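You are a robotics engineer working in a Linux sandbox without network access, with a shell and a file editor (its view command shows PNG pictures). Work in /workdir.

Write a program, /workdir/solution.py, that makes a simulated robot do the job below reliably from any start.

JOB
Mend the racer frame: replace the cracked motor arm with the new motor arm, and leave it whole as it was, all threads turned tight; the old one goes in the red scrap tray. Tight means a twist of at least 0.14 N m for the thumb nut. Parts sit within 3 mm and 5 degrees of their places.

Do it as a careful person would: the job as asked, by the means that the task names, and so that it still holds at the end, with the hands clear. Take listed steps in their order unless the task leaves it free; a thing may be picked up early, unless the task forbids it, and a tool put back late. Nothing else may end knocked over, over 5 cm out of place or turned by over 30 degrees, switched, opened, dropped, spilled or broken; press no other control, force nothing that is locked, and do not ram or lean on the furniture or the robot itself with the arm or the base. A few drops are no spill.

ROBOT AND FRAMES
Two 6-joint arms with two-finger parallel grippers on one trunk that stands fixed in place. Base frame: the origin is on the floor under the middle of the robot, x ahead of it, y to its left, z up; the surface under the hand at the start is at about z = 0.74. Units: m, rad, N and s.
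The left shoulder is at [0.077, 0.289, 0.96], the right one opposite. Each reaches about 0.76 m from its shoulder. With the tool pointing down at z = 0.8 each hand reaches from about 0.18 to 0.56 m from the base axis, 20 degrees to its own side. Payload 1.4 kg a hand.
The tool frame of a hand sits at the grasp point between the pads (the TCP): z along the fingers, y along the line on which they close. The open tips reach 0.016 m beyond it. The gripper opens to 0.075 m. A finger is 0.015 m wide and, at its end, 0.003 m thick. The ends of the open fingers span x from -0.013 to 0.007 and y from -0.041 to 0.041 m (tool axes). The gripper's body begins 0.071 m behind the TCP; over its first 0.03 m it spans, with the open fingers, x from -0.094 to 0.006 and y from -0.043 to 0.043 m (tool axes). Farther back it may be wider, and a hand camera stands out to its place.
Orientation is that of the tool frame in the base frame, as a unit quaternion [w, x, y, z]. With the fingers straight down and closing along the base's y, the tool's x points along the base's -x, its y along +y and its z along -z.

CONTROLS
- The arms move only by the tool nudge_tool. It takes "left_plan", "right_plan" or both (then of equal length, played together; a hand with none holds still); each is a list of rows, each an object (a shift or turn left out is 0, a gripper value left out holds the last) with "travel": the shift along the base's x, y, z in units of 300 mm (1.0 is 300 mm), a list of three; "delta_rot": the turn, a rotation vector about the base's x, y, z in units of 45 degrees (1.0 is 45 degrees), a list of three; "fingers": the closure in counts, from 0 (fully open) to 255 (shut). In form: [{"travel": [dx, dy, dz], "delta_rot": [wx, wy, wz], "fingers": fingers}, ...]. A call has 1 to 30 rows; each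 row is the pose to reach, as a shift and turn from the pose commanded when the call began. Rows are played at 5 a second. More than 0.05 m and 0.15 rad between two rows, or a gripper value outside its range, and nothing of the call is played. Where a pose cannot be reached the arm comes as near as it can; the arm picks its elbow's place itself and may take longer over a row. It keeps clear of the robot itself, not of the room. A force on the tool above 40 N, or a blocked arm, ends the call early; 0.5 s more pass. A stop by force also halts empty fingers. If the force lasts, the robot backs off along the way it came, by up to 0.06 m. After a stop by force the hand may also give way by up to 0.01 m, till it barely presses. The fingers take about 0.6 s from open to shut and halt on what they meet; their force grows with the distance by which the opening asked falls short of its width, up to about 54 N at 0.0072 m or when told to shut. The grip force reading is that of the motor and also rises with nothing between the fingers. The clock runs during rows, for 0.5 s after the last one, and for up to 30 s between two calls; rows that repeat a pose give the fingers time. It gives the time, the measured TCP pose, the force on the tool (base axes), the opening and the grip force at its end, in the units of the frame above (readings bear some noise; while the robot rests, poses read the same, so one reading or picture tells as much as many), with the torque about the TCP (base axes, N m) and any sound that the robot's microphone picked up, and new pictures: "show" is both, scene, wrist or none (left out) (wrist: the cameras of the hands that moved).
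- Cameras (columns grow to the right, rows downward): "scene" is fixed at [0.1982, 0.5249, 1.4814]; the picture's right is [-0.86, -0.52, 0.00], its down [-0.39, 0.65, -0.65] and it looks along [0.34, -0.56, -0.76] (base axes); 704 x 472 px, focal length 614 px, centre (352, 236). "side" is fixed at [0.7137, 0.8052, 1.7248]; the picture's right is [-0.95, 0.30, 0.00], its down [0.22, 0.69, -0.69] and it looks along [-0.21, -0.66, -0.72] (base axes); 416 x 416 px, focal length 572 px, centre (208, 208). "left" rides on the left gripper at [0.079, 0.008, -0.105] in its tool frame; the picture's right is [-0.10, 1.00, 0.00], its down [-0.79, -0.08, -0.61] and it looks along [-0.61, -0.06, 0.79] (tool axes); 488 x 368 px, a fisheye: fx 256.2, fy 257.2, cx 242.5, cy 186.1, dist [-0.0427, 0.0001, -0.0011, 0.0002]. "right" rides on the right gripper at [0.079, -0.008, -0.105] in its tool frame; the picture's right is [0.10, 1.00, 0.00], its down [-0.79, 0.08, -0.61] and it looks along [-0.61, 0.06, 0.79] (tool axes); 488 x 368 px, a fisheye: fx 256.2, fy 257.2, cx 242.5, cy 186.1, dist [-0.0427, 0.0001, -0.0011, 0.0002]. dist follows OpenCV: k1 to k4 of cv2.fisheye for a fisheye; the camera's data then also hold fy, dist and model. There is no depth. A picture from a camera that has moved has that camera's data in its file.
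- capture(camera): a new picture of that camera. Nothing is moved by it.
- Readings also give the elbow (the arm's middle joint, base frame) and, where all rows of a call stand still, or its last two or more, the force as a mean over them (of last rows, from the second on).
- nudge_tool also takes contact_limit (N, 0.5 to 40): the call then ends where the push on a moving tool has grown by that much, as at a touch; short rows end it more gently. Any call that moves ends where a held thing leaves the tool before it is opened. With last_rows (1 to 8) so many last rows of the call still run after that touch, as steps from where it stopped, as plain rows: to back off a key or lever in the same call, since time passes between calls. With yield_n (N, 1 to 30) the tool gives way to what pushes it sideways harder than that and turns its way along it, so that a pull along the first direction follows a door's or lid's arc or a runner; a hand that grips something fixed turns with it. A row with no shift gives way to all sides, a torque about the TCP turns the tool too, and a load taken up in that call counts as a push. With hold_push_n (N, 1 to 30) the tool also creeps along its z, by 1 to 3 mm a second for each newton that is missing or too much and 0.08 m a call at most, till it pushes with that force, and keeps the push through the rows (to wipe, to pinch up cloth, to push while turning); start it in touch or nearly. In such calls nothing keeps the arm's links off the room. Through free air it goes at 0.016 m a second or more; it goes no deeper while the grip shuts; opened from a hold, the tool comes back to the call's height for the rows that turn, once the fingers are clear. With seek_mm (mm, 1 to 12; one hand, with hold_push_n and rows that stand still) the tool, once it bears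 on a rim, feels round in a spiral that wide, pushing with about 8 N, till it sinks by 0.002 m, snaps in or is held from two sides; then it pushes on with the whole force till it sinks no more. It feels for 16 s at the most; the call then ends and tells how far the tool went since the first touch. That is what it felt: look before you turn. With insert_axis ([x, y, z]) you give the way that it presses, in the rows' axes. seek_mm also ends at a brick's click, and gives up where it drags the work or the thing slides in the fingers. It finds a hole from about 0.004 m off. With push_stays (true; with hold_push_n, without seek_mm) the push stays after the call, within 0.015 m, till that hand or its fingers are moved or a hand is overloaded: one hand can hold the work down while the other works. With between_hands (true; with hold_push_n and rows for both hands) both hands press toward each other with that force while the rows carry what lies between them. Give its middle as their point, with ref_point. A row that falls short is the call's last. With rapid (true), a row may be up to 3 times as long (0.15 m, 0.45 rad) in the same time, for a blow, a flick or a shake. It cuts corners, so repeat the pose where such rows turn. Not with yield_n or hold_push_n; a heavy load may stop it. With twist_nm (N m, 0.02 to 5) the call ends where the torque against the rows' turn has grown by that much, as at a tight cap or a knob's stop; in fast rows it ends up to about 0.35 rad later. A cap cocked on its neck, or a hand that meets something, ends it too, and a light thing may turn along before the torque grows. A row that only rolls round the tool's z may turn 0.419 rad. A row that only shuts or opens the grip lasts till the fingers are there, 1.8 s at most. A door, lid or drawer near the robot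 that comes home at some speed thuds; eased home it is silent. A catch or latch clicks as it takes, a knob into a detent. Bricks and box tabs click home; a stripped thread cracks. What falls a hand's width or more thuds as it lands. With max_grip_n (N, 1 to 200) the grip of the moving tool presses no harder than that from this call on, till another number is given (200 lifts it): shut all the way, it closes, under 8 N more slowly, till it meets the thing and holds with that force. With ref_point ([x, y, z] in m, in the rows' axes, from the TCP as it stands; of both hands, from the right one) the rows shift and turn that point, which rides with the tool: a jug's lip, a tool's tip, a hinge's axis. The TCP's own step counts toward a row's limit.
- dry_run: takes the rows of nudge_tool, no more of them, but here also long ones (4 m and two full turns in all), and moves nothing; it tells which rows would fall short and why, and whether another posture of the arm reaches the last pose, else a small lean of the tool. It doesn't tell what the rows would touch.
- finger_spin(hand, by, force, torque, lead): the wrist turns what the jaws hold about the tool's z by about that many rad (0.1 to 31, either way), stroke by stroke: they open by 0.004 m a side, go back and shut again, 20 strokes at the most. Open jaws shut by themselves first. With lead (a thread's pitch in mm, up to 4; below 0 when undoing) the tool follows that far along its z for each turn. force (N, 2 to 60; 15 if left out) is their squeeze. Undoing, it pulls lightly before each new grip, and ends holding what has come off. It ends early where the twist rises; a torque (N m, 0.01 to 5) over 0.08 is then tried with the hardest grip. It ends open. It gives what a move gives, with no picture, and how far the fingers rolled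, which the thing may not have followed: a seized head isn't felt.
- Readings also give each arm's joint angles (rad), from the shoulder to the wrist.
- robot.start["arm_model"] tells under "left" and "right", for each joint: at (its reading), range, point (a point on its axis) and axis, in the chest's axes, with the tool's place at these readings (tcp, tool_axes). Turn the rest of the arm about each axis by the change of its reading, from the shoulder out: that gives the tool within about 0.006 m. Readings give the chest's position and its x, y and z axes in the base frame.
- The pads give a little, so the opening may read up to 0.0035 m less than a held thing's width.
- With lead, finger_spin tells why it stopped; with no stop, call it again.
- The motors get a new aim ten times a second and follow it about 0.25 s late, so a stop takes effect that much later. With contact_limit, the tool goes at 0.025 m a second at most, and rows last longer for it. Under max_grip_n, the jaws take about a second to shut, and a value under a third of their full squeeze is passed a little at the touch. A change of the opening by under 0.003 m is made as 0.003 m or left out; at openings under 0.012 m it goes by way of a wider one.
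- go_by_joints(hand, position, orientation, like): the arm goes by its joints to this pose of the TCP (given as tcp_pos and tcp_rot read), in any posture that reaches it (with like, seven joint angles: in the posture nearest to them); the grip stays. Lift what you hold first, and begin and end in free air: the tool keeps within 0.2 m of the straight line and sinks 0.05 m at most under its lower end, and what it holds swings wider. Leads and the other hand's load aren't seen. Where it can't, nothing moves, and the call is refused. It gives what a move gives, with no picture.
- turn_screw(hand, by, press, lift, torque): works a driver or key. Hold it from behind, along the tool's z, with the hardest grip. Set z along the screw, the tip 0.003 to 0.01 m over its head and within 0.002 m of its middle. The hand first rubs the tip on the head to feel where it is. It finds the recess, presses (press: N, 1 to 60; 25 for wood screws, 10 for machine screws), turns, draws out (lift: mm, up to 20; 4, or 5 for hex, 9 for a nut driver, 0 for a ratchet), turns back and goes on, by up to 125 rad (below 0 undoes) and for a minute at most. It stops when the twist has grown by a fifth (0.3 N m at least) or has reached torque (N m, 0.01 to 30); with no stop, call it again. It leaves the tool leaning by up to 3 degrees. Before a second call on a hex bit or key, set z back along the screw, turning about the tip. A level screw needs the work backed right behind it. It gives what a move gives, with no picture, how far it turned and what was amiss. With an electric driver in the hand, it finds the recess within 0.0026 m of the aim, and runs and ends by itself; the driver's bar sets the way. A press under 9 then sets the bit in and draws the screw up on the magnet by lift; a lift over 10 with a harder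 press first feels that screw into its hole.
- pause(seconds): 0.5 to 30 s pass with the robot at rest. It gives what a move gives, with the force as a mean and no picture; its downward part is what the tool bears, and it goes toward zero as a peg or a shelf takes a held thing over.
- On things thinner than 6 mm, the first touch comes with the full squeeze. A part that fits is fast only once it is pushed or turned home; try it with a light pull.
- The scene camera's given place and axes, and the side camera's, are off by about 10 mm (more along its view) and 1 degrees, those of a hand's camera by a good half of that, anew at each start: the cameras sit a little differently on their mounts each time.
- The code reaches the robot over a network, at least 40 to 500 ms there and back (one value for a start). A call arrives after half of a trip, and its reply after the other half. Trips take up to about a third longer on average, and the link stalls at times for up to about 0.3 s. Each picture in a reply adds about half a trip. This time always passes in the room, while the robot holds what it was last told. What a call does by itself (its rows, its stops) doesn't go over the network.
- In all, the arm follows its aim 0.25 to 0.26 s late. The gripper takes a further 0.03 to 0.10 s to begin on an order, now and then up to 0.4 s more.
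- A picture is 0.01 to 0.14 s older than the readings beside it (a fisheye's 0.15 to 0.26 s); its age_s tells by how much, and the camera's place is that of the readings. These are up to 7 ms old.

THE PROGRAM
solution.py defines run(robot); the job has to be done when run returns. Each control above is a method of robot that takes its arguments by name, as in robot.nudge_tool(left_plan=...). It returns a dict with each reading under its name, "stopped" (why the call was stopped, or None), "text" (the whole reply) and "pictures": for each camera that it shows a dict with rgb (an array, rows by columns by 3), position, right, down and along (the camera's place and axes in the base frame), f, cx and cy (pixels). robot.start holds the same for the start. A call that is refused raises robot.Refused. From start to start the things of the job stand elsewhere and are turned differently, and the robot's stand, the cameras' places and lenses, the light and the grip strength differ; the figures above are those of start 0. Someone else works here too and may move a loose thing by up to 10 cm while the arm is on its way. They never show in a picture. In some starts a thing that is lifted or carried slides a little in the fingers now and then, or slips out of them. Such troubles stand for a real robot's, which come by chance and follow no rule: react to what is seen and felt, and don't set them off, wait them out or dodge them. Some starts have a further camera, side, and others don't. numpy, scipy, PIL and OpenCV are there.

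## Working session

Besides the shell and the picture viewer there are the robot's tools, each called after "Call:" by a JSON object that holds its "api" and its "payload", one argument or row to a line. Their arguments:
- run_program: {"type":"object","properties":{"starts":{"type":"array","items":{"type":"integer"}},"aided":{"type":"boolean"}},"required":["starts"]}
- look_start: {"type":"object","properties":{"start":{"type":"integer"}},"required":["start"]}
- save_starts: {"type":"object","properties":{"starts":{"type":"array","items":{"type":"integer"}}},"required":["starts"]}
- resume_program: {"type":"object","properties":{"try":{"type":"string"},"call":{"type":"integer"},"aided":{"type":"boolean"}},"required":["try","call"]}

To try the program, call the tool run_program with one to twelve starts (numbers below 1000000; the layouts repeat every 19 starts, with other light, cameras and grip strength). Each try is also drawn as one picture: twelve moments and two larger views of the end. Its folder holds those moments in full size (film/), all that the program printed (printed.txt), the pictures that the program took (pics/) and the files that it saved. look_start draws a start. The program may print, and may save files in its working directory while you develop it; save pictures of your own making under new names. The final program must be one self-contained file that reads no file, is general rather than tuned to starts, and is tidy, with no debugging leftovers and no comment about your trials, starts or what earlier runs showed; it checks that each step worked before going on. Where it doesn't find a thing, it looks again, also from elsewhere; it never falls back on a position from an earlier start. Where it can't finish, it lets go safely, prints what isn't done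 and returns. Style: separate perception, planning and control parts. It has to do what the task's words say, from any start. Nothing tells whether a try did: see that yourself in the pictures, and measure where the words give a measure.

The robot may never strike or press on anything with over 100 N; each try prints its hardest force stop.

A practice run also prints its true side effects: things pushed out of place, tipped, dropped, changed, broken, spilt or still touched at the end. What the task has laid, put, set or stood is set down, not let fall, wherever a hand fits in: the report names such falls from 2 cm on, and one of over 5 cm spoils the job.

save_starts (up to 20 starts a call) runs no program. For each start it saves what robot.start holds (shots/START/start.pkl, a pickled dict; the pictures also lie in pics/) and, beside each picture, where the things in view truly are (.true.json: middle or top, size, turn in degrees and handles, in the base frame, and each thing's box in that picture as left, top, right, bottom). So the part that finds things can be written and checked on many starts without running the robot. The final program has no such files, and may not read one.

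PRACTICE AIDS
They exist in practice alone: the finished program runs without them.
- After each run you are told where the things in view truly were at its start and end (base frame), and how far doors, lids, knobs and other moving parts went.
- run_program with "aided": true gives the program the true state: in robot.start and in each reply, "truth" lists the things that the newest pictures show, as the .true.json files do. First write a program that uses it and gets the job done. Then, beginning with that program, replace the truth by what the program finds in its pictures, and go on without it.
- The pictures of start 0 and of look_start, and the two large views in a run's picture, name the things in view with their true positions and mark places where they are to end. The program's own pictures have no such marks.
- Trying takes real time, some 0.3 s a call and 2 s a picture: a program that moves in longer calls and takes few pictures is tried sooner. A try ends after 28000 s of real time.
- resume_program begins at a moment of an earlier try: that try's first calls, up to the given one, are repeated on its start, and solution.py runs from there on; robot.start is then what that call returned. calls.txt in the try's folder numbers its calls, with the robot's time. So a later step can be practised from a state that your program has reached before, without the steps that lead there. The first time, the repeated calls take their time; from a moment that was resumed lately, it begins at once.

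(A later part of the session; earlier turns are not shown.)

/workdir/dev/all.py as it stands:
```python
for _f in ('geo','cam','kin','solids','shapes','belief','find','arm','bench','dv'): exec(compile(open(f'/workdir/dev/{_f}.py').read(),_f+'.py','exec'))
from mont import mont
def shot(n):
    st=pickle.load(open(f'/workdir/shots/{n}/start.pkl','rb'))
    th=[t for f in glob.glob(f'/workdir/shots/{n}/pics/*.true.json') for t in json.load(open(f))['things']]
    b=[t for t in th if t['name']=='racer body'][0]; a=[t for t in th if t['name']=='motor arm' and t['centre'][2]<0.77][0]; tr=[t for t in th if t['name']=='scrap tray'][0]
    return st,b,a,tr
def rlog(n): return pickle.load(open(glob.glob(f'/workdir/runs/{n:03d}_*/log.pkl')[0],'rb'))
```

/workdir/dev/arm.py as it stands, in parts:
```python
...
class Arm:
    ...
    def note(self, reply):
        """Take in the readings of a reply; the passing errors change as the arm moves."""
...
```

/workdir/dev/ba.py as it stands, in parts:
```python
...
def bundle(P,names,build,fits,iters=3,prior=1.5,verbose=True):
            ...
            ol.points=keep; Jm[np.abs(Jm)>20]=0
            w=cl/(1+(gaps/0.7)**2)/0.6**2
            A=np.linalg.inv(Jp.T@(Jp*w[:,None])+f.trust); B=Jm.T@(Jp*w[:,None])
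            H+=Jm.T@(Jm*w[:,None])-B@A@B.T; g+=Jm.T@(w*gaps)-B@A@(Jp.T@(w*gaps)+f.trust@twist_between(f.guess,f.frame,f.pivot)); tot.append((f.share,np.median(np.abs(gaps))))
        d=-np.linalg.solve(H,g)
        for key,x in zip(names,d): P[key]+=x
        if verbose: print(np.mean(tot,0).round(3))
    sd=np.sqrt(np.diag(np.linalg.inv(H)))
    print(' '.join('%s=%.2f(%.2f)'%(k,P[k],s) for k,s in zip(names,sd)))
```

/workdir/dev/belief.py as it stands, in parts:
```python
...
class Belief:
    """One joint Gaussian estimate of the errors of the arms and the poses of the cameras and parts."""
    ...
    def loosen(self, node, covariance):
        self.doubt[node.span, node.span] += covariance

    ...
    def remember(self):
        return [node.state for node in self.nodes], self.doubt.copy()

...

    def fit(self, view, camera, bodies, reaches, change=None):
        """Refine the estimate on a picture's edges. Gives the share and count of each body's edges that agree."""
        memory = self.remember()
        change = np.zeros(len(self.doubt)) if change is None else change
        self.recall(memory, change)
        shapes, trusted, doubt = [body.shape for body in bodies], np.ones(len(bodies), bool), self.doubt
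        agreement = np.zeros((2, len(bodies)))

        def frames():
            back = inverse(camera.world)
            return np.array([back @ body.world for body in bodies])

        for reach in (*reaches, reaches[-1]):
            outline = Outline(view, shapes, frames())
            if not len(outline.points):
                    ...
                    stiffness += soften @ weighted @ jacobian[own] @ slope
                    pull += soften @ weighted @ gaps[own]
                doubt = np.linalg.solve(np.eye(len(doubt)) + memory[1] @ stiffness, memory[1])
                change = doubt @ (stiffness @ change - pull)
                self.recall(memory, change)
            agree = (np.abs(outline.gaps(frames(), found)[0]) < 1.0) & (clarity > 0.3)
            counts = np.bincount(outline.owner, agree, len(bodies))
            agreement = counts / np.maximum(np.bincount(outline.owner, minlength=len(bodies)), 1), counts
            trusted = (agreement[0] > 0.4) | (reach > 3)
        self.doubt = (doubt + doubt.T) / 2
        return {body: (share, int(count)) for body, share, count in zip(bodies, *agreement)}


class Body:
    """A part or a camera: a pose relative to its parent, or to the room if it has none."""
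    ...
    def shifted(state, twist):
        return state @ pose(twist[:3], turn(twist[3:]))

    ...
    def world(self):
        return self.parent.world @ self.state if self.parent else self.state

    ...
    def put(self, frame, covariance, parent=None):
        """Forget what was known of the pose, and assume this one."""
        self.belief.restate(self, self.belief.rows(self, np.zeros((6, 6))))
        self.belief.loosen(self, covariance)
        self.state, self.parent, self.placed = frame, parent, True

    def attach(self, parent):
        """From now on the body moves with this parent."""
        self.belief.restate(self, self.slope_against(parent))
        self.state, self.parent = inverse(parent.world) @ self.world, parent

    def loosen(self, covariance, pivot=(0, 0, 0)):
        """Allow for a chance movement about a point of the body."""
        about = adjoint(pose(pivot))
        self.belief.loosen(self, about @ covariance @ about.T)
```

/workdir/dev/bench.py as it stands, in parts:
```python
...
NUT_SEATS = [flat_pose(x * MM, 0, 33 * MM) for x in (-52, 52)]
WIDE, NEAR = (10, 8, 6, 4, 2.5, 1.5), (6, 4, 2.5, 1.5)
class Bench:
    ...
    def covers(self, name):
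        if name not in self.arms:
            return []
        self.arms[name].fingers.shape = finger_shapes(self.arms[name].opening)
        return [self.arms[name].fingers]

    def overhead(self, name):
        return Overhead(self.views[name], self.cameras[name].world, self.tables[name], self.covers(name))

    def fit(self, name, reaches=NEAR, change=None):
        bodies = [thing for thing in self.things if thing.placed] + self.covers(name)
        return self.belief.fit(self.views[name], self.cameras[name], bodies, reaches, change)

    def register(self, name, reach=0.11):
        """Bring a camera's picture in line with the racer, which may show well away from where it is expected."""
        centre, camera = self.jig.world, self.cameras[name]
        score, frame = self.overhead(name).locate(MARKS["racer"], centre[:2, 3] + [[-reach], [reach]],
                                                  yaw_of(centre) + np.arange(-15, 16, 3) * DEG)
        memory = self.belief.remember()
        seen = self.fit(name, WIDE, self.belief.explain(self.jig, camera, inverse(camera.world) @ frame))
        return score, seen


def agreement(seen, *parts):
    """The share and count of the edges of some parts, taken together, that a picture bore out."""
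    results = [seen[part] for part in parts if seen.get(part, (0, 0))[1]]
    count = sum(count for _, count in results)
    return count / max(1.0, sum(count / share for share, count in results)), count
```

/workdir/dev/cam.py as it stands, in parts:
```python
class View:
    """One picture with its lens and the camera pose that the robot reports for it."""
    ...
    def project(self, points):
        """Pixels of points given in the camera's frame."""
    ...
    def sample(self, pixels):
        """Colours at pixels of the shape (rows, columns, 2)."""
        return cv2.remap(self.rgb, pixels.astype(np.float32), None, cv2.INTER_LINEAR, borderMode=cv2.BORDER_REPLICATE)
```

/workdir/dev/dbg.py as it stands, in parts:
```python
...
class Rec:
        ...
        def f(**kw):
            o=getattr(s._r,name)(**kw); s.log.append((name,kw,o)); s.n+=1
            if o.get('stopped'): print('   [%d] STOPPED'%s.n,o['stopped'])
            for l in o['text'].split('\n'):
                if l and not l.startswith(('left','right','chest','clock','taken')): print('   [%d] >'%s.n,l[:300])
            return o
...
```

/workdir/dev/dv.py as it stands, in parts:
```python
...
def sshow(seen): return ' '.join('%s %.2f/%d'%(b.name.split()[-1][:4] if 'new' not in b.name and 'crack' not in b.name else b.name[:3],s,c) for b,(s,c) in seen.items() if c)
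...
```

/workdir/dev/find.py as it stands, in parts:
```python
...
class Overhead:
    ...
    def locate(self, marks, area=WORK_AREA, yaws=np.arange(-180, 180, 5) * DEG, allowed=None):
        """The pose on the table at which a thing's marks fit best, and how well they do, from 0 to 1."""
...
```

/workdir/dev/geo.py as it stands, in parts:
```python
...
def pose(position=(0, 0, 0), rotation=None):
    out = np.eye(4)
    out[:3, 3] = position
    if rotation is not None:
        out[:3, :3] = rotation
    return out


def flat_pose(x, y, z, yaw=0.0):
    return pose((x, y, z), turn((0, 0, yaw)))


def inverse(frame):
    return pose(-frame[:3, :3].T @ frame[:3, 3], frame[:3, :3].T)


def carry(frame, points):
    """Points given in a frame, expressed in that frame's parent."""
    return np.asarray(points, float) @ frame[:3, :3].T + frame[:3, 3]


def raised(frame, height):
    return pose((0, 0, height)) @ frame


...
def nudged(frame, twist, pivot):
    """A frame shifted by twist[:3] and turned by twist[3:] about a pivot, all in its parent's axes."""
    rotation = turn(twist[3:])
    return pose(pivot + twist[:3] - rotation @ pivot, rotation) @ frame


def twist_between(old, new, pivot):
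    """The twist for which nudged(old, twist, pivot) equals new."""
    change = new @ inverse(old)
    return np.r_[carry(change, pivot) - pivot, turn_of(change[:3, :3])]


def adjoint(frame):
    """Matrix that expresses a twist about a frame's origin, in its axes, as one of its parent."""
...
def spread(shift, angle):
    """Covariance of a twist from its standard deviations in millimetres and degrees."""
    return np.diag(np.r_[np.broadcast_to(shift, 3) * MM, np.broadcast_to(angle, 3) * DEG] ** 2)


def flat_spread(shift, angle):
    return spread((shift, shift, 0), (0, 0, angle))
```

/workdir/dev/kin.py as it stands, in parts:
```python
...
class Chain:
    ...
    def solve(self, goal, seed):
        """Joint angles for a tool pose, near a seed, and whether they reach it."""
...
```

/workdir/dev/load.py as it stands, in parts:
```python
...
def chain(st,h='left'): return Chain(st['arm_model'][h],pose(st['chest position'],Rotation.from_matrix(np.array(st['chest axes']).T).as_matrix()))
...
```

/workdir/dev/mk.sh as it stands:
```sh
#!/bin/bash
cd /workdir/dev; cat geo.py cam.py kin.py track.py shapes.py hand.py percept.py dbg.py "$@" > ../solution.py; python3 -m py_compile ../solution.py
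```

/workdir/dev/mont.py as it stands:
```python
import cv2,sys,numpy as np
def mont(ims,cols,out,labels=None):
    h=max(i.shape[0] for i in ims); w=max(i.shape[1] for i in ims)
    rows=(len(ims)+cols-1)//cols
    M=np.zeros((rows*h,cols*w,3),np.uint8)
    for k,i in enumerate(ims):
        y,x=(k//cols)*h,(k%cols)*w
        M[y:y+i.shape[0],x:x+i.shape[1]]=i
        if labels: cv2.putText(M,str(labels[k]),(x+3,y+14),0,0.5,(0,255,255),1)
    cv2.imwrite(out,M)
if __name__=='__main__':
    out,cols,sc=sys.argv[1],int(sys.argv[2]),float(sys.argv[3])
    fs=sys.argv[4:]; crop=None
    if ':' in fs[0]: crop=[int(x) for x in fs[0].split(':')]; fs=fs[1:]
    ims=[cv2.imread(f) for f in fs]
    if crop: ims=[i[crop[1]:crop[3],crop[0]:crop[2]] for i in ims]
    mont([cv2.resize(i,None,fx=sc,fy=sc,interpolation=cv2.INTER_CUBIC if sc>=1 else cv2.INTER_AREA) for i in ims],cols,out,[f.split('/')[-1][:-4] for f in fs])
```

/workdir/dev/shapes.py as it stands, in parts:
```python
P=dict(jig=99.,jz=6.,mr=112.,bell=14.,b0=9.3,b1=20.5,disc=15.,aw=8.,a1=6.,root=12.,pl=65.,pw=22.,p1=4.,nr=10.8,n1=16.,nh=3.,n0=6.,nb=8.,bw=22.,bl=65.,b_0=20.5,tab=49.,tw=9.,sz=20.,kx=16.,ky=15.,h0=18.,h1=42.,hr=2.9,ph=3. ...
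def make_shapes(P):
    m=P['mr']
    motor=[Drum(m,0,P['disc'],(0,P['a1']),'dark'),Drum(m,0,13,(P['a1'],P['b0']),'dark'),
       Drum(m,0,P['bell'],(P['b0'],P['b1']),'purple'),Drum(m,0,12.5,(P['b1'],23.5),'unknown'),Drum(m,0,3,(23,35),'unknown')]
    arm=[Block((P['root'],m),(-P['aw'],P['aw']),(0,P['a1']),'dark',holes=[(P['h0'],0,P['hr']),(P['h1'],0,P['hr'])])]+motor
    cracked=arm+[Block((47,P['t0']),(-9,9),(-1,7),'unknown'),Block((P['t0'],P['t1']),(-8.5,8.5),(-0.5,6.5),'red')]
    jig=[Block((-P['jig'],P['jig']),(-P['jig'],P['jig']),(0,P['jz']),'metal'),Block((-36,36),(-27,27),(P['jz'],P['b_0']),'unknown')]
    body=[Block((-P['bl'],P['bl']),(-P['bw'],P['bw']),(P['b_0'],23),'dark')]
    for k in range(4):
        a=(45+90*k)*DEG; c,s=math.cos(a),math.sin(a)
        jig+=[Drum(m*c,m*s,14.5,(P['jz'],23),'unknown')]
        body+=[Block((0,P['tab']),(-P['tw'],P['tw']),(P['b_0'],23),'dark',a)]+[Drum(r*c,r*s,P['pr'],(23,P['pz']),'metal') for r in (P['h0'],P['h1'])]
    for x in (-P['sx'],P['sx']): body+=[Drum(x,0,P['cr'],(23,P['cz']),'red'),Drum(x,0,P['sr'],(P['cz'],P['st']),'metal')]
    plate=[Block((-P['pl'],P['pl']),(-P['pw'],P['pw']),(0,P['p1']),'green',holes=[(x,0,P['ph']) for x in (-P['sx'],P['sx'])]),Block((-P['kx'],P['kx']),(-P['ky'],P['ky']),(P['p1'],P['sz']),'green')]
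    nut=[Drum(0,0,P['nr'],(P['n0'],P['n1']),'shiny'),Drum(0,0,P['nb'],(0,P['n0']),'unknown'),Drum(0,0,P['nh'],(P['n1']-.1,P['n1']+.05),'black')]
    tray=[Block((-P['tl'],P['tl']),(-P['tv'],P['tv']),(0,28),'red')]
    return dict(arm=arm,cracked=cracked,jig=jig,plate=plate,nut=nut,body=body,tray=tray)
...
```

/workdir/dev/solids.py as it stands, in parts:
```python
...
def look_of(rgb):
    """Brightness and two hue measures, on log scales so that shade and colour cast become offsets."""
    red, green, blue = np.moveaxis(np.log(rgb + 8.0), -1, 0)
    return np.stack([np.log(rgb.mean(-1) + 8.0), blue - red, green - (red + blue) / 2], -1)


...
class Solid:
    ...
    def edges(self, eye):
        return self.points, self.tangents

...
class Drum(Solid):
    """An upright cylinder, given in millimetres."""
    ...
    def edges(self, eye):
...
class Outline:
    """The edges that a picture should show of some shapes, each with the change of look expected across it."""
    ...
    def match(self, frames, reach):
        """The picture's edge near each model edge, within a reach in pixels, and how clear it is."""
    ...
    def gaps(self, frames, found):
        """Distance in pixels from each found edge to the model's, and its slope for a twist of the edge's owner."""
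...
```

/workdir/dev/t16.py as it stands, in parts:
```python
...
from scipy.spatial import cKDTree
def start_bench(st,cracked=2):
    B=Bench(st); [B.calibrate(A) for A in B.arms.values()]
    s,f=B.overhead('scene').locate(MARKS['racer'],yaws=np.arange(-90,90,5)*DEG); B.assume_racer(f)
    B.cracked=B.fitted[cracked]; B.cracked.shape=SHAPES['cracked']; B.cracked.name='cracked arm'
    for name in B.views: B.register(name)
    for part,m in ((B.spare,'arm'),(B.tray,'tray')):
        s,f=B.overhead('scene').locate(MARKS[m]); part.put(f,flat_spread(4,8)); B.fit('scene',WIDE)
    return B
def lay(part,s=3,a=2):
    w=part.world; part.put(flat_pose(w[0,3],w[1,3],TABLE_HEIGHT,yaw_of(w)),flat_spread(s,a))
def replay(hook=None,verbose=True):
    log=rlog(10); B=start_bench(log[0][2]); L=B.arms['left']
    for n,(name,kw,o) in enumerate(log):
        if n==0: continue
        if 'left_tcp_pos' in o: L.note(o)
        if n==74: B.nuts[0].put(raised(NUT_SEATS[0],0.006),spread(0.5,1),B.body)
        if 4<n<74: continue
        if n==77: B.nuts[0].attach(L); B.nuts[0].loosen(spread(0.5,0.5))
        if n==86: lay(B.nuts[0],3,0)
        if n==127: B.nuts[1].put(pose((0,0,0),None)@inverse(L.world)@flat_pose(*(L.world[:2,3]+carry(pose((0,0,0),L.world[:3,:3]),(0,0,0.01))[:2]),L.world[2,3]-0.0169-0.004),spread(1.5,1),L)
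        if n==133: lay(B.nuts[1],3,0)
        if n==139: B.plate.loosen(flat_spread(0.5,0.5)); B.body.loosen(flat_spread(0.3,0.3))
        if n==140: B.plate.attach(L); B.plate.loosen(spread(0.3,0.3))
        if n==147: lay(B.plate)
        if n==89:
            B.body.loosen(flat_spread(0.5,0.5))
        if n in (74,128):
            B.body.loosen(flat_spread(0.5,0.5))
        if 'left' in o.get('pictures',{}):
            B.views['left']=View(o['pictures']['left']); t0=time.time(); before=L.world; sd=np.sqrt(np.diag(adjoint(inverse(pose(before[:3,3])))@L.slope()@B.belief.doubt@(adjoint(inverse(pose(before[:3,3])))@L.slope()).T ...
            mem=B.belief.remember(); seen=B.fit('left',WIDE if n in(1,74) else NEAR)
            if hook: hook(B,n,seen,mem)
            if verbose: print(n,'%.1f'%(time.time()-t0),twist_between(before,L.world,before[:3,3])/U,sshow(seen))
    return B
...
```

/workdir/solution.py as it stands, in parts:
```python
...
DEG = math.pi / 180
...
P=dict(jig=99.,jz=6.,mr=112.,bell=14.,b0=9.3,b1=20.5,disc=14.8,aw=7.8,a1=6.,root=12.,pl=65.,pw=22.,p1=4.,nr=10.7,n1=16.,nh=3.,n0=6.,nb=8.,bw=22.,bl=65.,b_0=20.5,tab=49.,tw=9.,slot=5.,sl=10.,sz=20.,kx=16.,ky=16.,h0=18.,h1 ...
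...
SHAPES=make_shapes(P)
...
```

View /workdir/v/m.png

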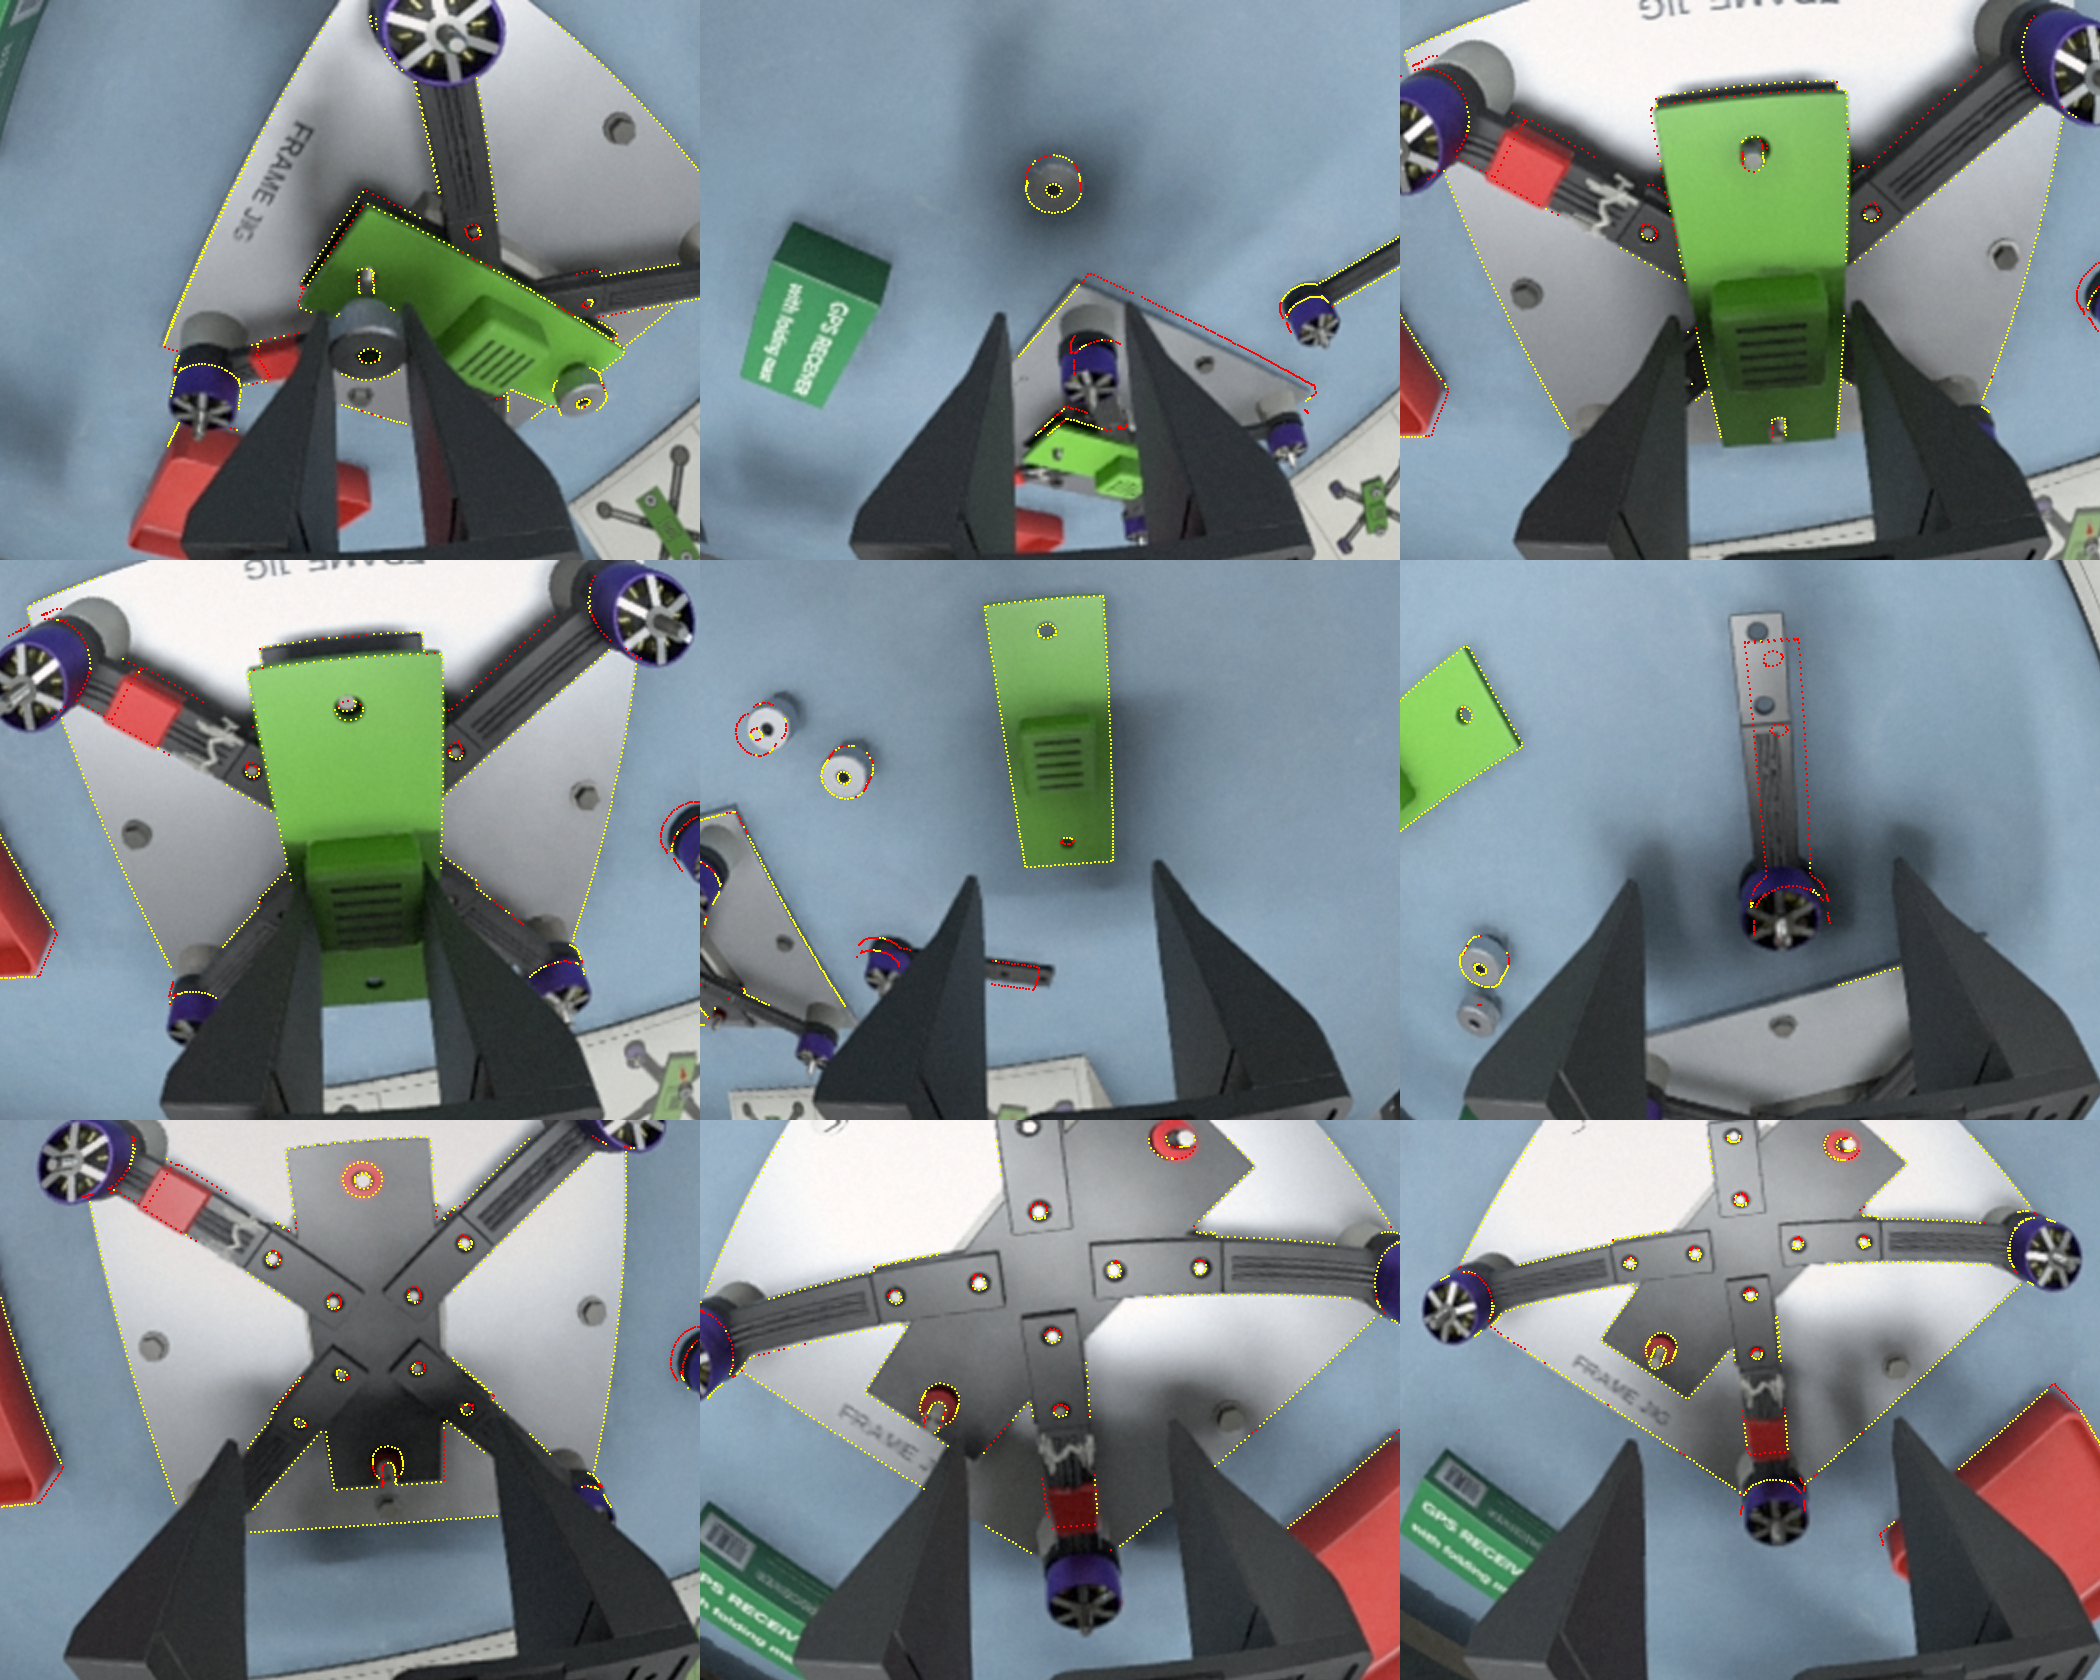

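```bash
cd /workdir/dev; python3 - <<'E'
s=open('belief.py').read()
s=s.replace('''    def fit(self, view, camera, bodies, reaches, change=None):
        """Refine the estimate on a picture's edges. Gives the share and count of each body's edges that agree."""
        memory = self.remember()''','''    def fit(self, view, camera, bodies, reaches, change=None, bystanders=()):
        """Refine the estimate on a picture's edges. Gives the share and count of each body's edges that agree.

        Bystanders hide what lies behind them, but their own edges are not relied on."""
        memory = self.remember()''')
s=s.replace('''        shapes, trusted, doubt = [body.shape for body in bodies], np.ones(len(bodies), bool), self.doubt
''','''        shapes, doubt = [body.shape for body in bodies], self.doubt
        trusted = relied_on = np.array([body not in bystanders for body in bodies])
''')
s=s.replace("trusted = (agreement[0] > 0.4) | (reach > 3)","trusted = relied_on & ((agreement[0] > 0.4) | (reach > 3))")
open('belief.py','w').write(s)
s=open('bench.py').read()
a=s.index('    def fit(self, name'); b=s.index('    def register')
s=s[:a]+'''    def fit(self, name, reaches=NEAR, change=None, target=None):
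        """Measure the racer, a target and what the hand holds in a camera's newest picture."""
        bodies = [thing for thing in self.things if thing.placed]
        measured = [thing for thing in bodies if thing in (self.jig, target) or thing.parent in
                    (self.jig, self.body, self.arms.get(name, self.jig))]
        for part in measured:
            if part.parent is self.body and part.shape is not SHAPES["nut"]:
                part.loosen(flat_spread(0.1, 0.2), part.shape[0].middle / 2)
        self.body.loosen(flat_spread(0.1, 0.1))
        return self.belief.fit(self.views[name], self.cameras[name], bodies + self.covers(name), reaches, change,
                               [thing for thing in bodies if thing not in measured])

    def find(self, name, part, marks, area=WORK_AREA, yaws=np.arange(-180, 180, 5) * DEG):
        score, frame = self.overhead(name).locate(marks, area, yaws)
        part.put(frame, flat_spread(5, 8 * (len(yaws) > 1)))
        return score, self.fit(name, WIDE, target=part)

'''+s[b:]
open('bench.py','w').write(s)
E
cat > t17.py <<'E'
exec(open('all.py').read())
from scipy.spatial import cKDTree
src=open('t16.py').read(); exec(src[src.index('def start_bench'):src.index('def replay')])
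def replay(hook=None,verbose=True):
    log=rlog(10); B=start_bench(log[0][2]); L=B.arms['left']
    for n,(name,kw,o) in enumerate(log):
        if n==0: continue
        if 'left_tcp_pos' in o: L.note(o)
        if n==74: B.nuts[0].put(raised(NUT_SEATS[0],0.006),spread(0.5,1),B.body)
        if 4<n<74: continue
        if n==77: B.nuts[0].attach(L); B.nuts[0].loosen(spread(0.5,0.5))
        if n==86: lay(B.nuts[0],3,0)
        if n==127: B.nuts[1].put(inverse(L.world)@flat_pose(*(L.world[:2,3]+carry(pose((0,0,0),L.world[:3,:3]),(0,0,0.01))[:2]),L.world[2,3]-0.0169-0.004),spread(1.5,1),L)
        if n==133: lay(B.nuts[1],3,0)
        if n==140: B.plate.attach(L); B.plate.loosen(spread(0.3,0.3))
        if n==147: lay(B.plate)
        if n in (74,89,127,139,140):
            B.body.loosen(flat_spread(0.5,0.5))
            for p in B.fitted: p.loosen(flat_spread(0.3,1),(0.03,0,0))
        if 'left' in o.get('pictures',{}):
            B.views['left']=View(o['pictures']['left']); t0=time.time(); before=L.world
            tg=B.nuts[0] if 86<=n<=88 else B.nuts[1] if 133<=n<=135 else B.plate if 147<=n<=149 else B.spare if n in(150,151) else B.tray if n in (129,130,152) else None
            seen=B.fit('left',WIDE if n in(1,74,83,84,88,130,144,150,152) else NEAR,target=None if tg in(B.spare,B.tray) else tg)
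            if tg is B.spare: sc,seen=B.find('left',tg,MARKS['arm'],tg.world[:2,3]+[[-.03],[.03]])
            if tg is B.tray: sc,seen=B.find('left',tg,MARKS['tray'],tg.world[:2,3]+[[-.03],[.03]])
            if hook: hook(B,n,seen,tg)
            if verbose: print(n,'%.1f'%(time.time()-t0),twist_between(before,L.world,before[:3,3])/U,sshow(seen))
    return B
KIND=lambda B,b:[k for k,v in SHAPES.items() if v is b.shape]
data=[]
def hook(B,n,seen,tg):
    bodies=[t for t in B.things if t.placed]+B.covers('left'); cam=B.cameras['left']; back=inverse(cam.world)
    use=[seen[b][0]>0.55 and (b is tg or b is B.jig or b.parent is not None) for b in bodies]
    data.append((n,B.views['left'],[(KIND(B,b) or [b.shape])[0] for b in bodies],np.array([back@b.world for b in bodies]),use,[b.parent is B.arms['left'] for b in bodies]))
B=replay(hook,False)
def ba(data,P,names,iters=4):
    P0=dict(P); n=len(names)
    for it in range(iters):
        S=[make_shapes(P)]+[make_shapes({**P,k:P[k]+1e-3}) for k in names]
        H=np.eye(n+1)/1.5**2; g=np.r_[[(P[k]-P0[k])/1.5**2 for k in names],0]; tot=[]
        for nn,view,kinds,frames,use,held in data:
            sh=lambda j:[S[j][k] if isinstance(k,str) else k for k in kinds]
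            m=len(kinds)
            # pose prior: common camera twist + planar (or free, if held) part twists
            for rep in range(2):
                ol=Outline(view,sh(0),frames); found,cl=ol.match(frames,2.0); gaps,J=ol.gaps(frames,found)
                w=cl/(1+(gaps/0.7)**2)/0.6**2*np.array(use)[ol.owner]
                Js=np.zeros((len(gaps),6*m+6))
                for k in range(m):
                    o=ol.owner==k; Js[o,6*k:6*k+6]=J[o]; Js[o,-6:]=J[o]@adjoint(inverse(frames[k]))
                pr=np.r_[np.concatenate([np.diag(spread(1,1) if h else spread((1,1,.01),(.01,.01,1))) for h in held]),np.diag(spread(5,1))]
                A=np.linalg.inv(Js.T@(Js*w[:,None])+np.diag(1/pr)); d=-A@(Js.T@(w*gaps))
                if rep==0:
                    for k in range(m): frames[k]=Body.shifted(np.eye(4),d[-6:])@Body.shifted(frames[k],d[6*k:6*k+6])
            allp=lambda j:np.vstack([s.edges(inverse(f)[:3,3])[0] for shp,f in zip(sh(j),frames) for s in shp])
            p0=allp(0); keep=ol.points; Jm=np.zeros((len(gaps),n+1))
            for j in range(n):
                p=allp(j+1)
                if len(p)==len(p0): Jm[:,j]=((p-p0)[ol.index]*J[:,:3]).sum(1)/1e-3
            Jm[np.abs(Jm)>20]=0
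            px=view.project(ol.seen(frames))[:,None]; br=look_of(view.sample(px+2*ol.normals[:,None]))[:,0,0]-look_of(view.sample(px-2*ol.normals[:,None]))[:,0,0]
            Jm[:,n]=np.clip(br,-1,1)
            Bm=Jm.T@(Js*w[:,None]); H+=Jm.T@(Jm*w[:,None])-Bm@A@Bm.T; g+=Jm.T@(w*gaps)-Bm@A@(Js.T@(w*gaps)); tot.append(np.median(np.abs(gaps[w>0])))
        d=-np.linalg.solve(H,g)
        for k,x in zip(names,d): P[k]+=x
        print(np.mean(tot),'bias',d[-1])
    sd=np.sqrt(np.diag(np.linalg.inv(H)))
    print(' '.join('%s=%.2f(%.2f)'%(k,P[k],s) for k,s in zip(names,sd)))
ba(data,dict(P),'jig jz bell b0 b1 disc aw root p1 nr nh n0 n1 bw bl b_0 tab tw h0 h1 hr ph pr pz cr cz sr st t0 t1 tl tv sx pw mr'.split())
for p in B.things[1:]: print(p.name,fp(inverse(B.jig.world)@p.world))
E
python3 t17.py | cut -c1-900
```

```text
0.2459180202889579 bias -0.12709662365274477
0.21527575397712814 bias -0.12976233147402597
0.213446815157723 bias -0.118411174011556
0.20564334901726686 bias -0.11606127676128418
jig=101.52(0.09) jz=2.89(0.13) bell=14.08(0.02) b0=9.30(0.04) b1=20.28(0.21) disc=15.03(0.03) aw=7.97(0.01) root=11.58(0.29) p1=3.58(0.06) nr=10.90(0.03) nh=3.29(0.02) n0=5.49(0.18) n1=15.33(0.16) bw=22.09(0.02) bl=65.25(0.04) b_0=20.43(0.08) tab=49.00(1.50) tw=9.10(0.02) h0=18.10(0.03) h1=42.22(0.03) hr=1.48(0.02) ph=3.50(1.50) pr=1.41(0.01) pz=29.02(0.06) cr=5.96(0.02) cz=28.72(0.11) sr=2.39(0.02) st=39.04(0.10) t0=63.99(1.50) t1=90.08(0.07) tl=92.65(0.47) tv=64.69(0.14) sx=52.40(0.03) pw=21.98(0.02) mr=112.78(0.07)
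jig [0. 0. 0. 0. 0.]
racer body [-0.71 -0.45 -0.    0.05  0.  ]
motor arm [ 0.65  0.18 23.   45.93  0.  ]
motor arm [ -1.45   0.26  23.   134.93   0.  ]
cracked arm [  -1.28    0.38   23.   -133.09    0.  ]
motor arm [  0.09  -1.65  23.   -44.17   0.  ]
clamp plate [-107.85  271.15   -0.      0.13    0.  ]
thumb nut [-142.8   146.48   -0.     -0.36    0.  ]
thumb nut [-111.94  177.62   -0.    -44.47    0.  ]
new motor arm [  52.23  264.61   -0.   -106.78    0.  ]
scrap tray [ -10.23 -254.82    0.     90.12    0.  ]
```

```bash
cd /workdir/dev; python3 - <<'E'
s=open('shapes.py').read()
s=s.replace("[Drum(r*c,r*s,P['pr'],(23,P['pz']),'metal') for r in (P['h0'],P['h1'])]","[Drum(r*c,r*s,P['pr'],(P['pz']-0.1,P['pz']),'metal') for r in (P['h0'],P['h1'])]")
s=s.replace("pr=2.1,pz=28.5,cr=5.7,cz=29.,sr=2.3,st=40.,sx=52.,t0=64.,t1=86.,tl=95.,tv=65.","pr=1.7,pz=29.,cr=5.95,cz=28.8,sr=2.4,st=39.3,sx=52.,t0=69.,t1=89.5,tl=94.,tv=64.5")
s=s.replace("jig=99.,jz=6.","jig=100.,jz=4.5").replace("nh=3.,","nh=3.2,")
open('shapes.py','w').write(s)
s=open('t17.py').read()
s=s.replace("'jig jz bell b0 b1 disc aw root p1 nr nh n0 n1 bw bl b_0 tab tw h0 h1 hr ph pr pz cr cz sr st t0 t1 tl tv sx pw mr'","'jig jz bell b0 b1 disc aw root p1 nr nh n0 n1 bw bl b_0 tab tw h0 h1 hr ph pr pz cr cz sr st t0 t1 tl tv pw pl'").replace("P[k]+1e-3","P[k]+1e-4").replace(".sum(1)/1e-3",".sum(1)/1e-4")
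s=s.replace("ba(data,dict(P)","P.update(tab=49.1,ph=3.4,t0=69.3)\nba(data,dict(P)")
open('t17.py','w').write(s)
E
python3 t17.py | cut -c1-900
```

```text
0.22677415009319302 bias -0.1085415743922252
0.2006563831677387 bias -0.10804196579341054
0.19713157639859924 bias -0.11331918090955036
0.19464801925287825 bias -0.11712510487004012
jig=101.23(0.08) jz=2.84(0.13) bell=14.04(0.02) b0=9.27(0.04) b1=20.14(0.22) disc=15.00(0.03) aw=7.93(0.01) root=11.69(0.29) p1=2.90(0.07) nr=10.87(0.03) nh=3.28(0.02) n0=5.50(0.18) n1=15.27(0.16) bw=22.02(0.02) bl=64.95(0.03) b_0=20.68(0.08) tab=48.87(0.07) tw=9.11(0.02) h0=18.03(0.02) h1=42.03(0.02) hr=1.88(0.03) ph=3.62(0.03) pr=1.41(0.01) pz=29.19(0.05) cr=5.90(0.02) cz=28.91(0.11) sr=2.37(0.02) st=39.06(0.10) t0=69.29(1.50) t1=89.61(0.04) tl=92.38(0.35) tv=64.50(1.50) pw=22.08(0.02) pl=65.32(0.04)
jig [0. 0. 0. 0. 0.]
racer body [-0.75 -0.31 -0.    0.07  0.  ]
motor arm [ 0.55  0.35 23.   45.91  0.  ]
motor arm [ -1.45   0.4   23.   134.96   0.  ]
cracked arm [  -1.55    0.41   23.   -133.04    0.  ]
motor arm [  0.08  -1.52  23.   -44.15   0.  ]
clamp plate [-108.52  271.7     0.      0.11    0.  ]
thumb nut [-143.71  146.96    0.     -0.39    0.  ]
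thumb nut [-113.15  178.47    0.    -44.42    0.  ]
new motor arm [  51.06  265.48    0.   -106.77    0.  ]
scrap tray [ -11.25 -253.46    0.     90.2     0.  ]
```

```bash
cd /workdir/dev; cat > t18.py <<'E'
exec(open('all.py').read())
def rpose(o,h='left'):
    q=o[h+'_tcp_rot']; return pose(o[h+'_tcp_pos'],Rotation.from_quat([q[1],q[2],q[3],q[0]]).as_matrix())
log=rlog(10); A=Arm(Belief(),log[0][2],'left'); aim=A.read.copy(); last=A.joints; la=last
for n,(name,kw,o) in enumerate(log):
    if name!='nudge_tool': continue
    r=kw['left_plan'][-1]; aim=nudged(aim,np.r_[np.array(r['travel'])*.3,np.array(r['delta_rot'])*45*DEG],aim[:3,3]); A.note(o)
    aj=A.chain.solve(aim,A.joints)[0]
    if n>74 and not 93<n<125: print(n,' '.join('%5.0f>%4.0f'%x for x in zip((A.joints-last)*1e3,(aj-A.joints)*1e3)),A.joints)
    last=A.joints
E
python3 t18.py
```

```text
75     6>   5    -3> -20     0>  -0    -8>  -8     4>   5    21>   3 [ 0.37  0.6   1.78  0.54  1.4  -0.54]
76     2>   3     1> -21    -3>   2     4> -12     2>   3    -0>   3 [ 0.37  0.6   1.78  0.55  1.4  -0.54]
77     1>   2   -12> -10     3>  -7    14>   6    -4>  -1    -4>  -1 [ 0.38  0.59  1.78  0.56  1.4  -0.55]
78    -1>   3   -12> -10   -18>  -8    32>   8    -0>  -0    -4>  -1 [ 0.37  0.58  1.76  0.59  1.39 -0.55]
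79     2>   1   -30> -11   -36>  -2    70>   2     1>  -0    -0>   1 [ 0.38  0.55  1.73  0.66  1.4  -0.55]
82     2>   4   -26> -13   -13> -22    33>  17    -2>  -2     0>   3 [ 0.38  0.52  1.71  0.7   1.39 -0.55]
83  -389>  -1  -385> -12   523>   5   -77>  16   -69>  -8  -386>  -5 [-0.01  0.14  2.24  0.62  1.32 -0.94]
84     1>   3   187>   9   105>   4  -282>  -6     1>  -3    -0>   2 [-0.01  0.33  2.34  0.34  1.32 -0.94]
85     3>  -0    49>   6    10>  -2   -67>  -2     1>  -4     2>   0 [-0.01  0.38  2.35  0.27  1.33 -0.94]
86     1>  -1    -0>   6     0>  -2    -0>  -2     0>  -4     1>  -0 [-0.01  0.38  2.35  0.27  1.33 -0.94]
87    -2>  -2   -83> -19   -35>  -5   115>  14    -2> -10    -2>  -1 [-0.01  0.29  2.32  0.38  1.32 -0.94]
88    -1>   2  -145> -21   -88> -10   236>  17    -3>   1     0>   1 [-0.01  0.15  2.23  0.62  1.32 -0.94]
89   306>   6   850>  10 -1357>  -7   583>  10   -31>  -5  -313>  -6 [ 0.3   1.    0.87  1.2   1.29 -1.25]
90    -3>  -0    15>   6    84>  24   -98> -22    -5>  -7    -8>  -5 [ 0.29  1.01  0.96  1.11  1.28 -1.26]
91    -2>  -2    12>  10    60>  10   -78> -12    -1>  -7     2>  -3 [ 0.29  1.03  1.02  1.03  1.28 -1.26]
92     6>   4   -13>  16    26>  -4   -51>  11   479>   5  2338>  13 [0.3  1.01 1.04 0.98 1.76 1.08]
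93    -4>  -3    15>  15   -24> -11    49>  12  -482>  -9 -2340>  -6 [ 0.29  1.03  1.02  1.03  1.28 -1.26]
125    -7>  -3     6>  18   -13> -24    39>  24  -483> -13 -2343>  -7 [ 0.29  1.02  1.02  1.03  1.28 -1.26]
126     7>   5   -11>  15    20> -14   -47>  23   486>   1  2342>  10 [0.3  1.01 1.04 0.98 1.77 1.08]
127     2>   2   -12>  -7   -27> -11    56>  11    -3>  -5     3>   1 [0.3  0.99 1.01 1.04 1.77 1.09]
128    -1>   3   -21> -12   -64> -30    85>  28    -0>  -6    -3>   3 [0.3  0.97 0.95 1.13 1.77 1.08]
129    -2>   0   -55> -15   110>  -6  -181>  -0  -153> -11  -785>  -6 [0.3  0.92 1.06 0.94 1.61 0.3 ]
130  -392>  -6  -669> -21  1056>   8  -406>  -9   -99> -12  -380>  -6 [-0.09  0.25  2.11  0.54  1.52 -0.08]
131     0>  -1   165>   8   100>   8  -264>  -9    -1>  -4    -6>   6 [-0.09  0.41  2.21  0.27  1.51 -0.09]
132    -0>  -1    45>   3    10>   2   -53> -13    -1>  -3     6>   1 [-0.09  0.46  2.22  0.22  1.51 -0.08]
133    -2>   1     0>   2     1>   1    -7>  -6    -1>  -2    -2>   3 [-0.09  0.46  2.22  0.21  1.51 -0.08]
134     5>  -2   -84> -12   -22> -15   104>  12     1>  -9     3>   5 [-0.09  0.37  2.2   0.32  1.51 -0.08]
135    -3>  -2  -133> -14   -84> -18   219>  16     2>  -5     1>  -2 [-0.09  0.24  2.12  0.54  1.52 -0.08]
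136   416>   6   533>  14  -844> -13   410>  11    71>   2   408>   8 [0.32 0.77 1.27 0.95 1.59 0.33]
137    -3>   0    45>   8    74>  13  -119> -17    -2>   1     1>  -2 [0.32 0.82 1.35 0.83 1.58 0.33]
138    -2>  -2    23>   6    37>   1   -73>  -2    -0>  -2    -2>  -1 [0.32 0.84 1.39 0.75 1.58 0.33]
139    -0>  -2     0>   6     0>   1    -2>  -0     1>  -3    -0>  -1 [0.32 0.84 1.39 0.75 1.59 0.33]
140    -1>  -2    -1> -12    -7>  -5    15>  12    -3>  -1    -2>  -0 [0.32 0.84 1.38 0.77 1.58 0.33]
141     1>  -2    -4> -18    -8>  -6    14>  15     1>  -0    -1>   2 [0.32 0.84 1.37 0.78 1.58 0.33]
142    -1>  -0   -13> -20   -21>  -2    38>   9     1>  -1    -1>   3 [0.32 0.82 1.35 0.82 1.58 0.33]
143     1>   0   -50> -21   -59> -20   102>  22     0>  -0     1>   3 [0.32 0.78 1.29 0.92 1.58 0.33]
144  -677>  -5  -390>  -5   615>  -6  -217>   3  -114>  -8  -664>  -8 [-0.36  0.38  1.91  0.7   1.47 -0.34]
145     2>  -1   139>  10    97>   6  -239> -10     1>  -2    -2>   2 [-0.36  0.52  2.    0.47  1.47 -0.34]
146     0>  -1    43>   4    16>  -3   -64>  -4     1>  -3     1>   2 [-0.36  0.57  2.02  0.4   1.47 -0.34]
147    -1>  -0     0>   4    -0>  -3     0>  -4    -0>  -3    -1>   3 [-0.36  0.57  2.02  0.4   1.47 -0.34]
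148    -2>   2   -80> -19   -33> -16   111>  20    -1>  -3     2>   1 [-0.36  0.49  1.99  0.51  1.47 -0.34]
149     2>  -0  -103> -17   -77> -21   180>  22     0>  -3     0>  -0 [-0.36  0.38  1.91  0.69  1.47 -0.34]
150   260>   5   539>  19  -796> -23   417>  24    53>   4   248>  15 [-0.1   0.92  1.11  1.11  1.53 -0.09]
151   110>   1  -115> -14   335>  -6  -209>   5     1>   2 -1751>  -5 [ 0.01  0.81  1.45  0.9   1.53 -1.84]
152   286>   3   172>  -2  -529>  -3   348>   6    -1>   3  2151>  10 [0.3  0.98 0.92 1.25 1.52 0.31]
153    -7>  -8   141>  12  -154>  -7    14>  11     0>   4    -7>  -4 [0.29 1.12 0.77 1.26 1.52 0.3 ]
154   -80>  -1  -135> -24   274>   9  -130> -10     3>   0   703>  15 [0.21 0.99 1.04 1.13 1.53 1.01]
155   191>   4    52> -13   -92>  -9    45>   2    -1>   1 -1373>  -7 [ 0.41  1.04  0.95  1.18  1.53 -0.37]
156    80>   2  -134> -18   247>  -4  -121>   2     0>   1  -708>  -5 [ 0.49  0.91  1.19  1.06  1.53 -1.07]
157    47>   2  -205> -20   357>   7  -156>  -4    -2>   2  -731> -11 [ 0.53  0.7   1.55  0.9   1.53 -1.8 ]
158     3>   1    34>  14    38>   0   -78>   4     5>   5   -12>   1 [ 0.54  0.73  1.59  0.82  1.53 -1.82]
159    -4>   2   -74> -20   -84> -19   165>  23    -2>  -1     4>   6 [ 0.53  0.66  1.51  0.99  1.53 -1.81]
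```

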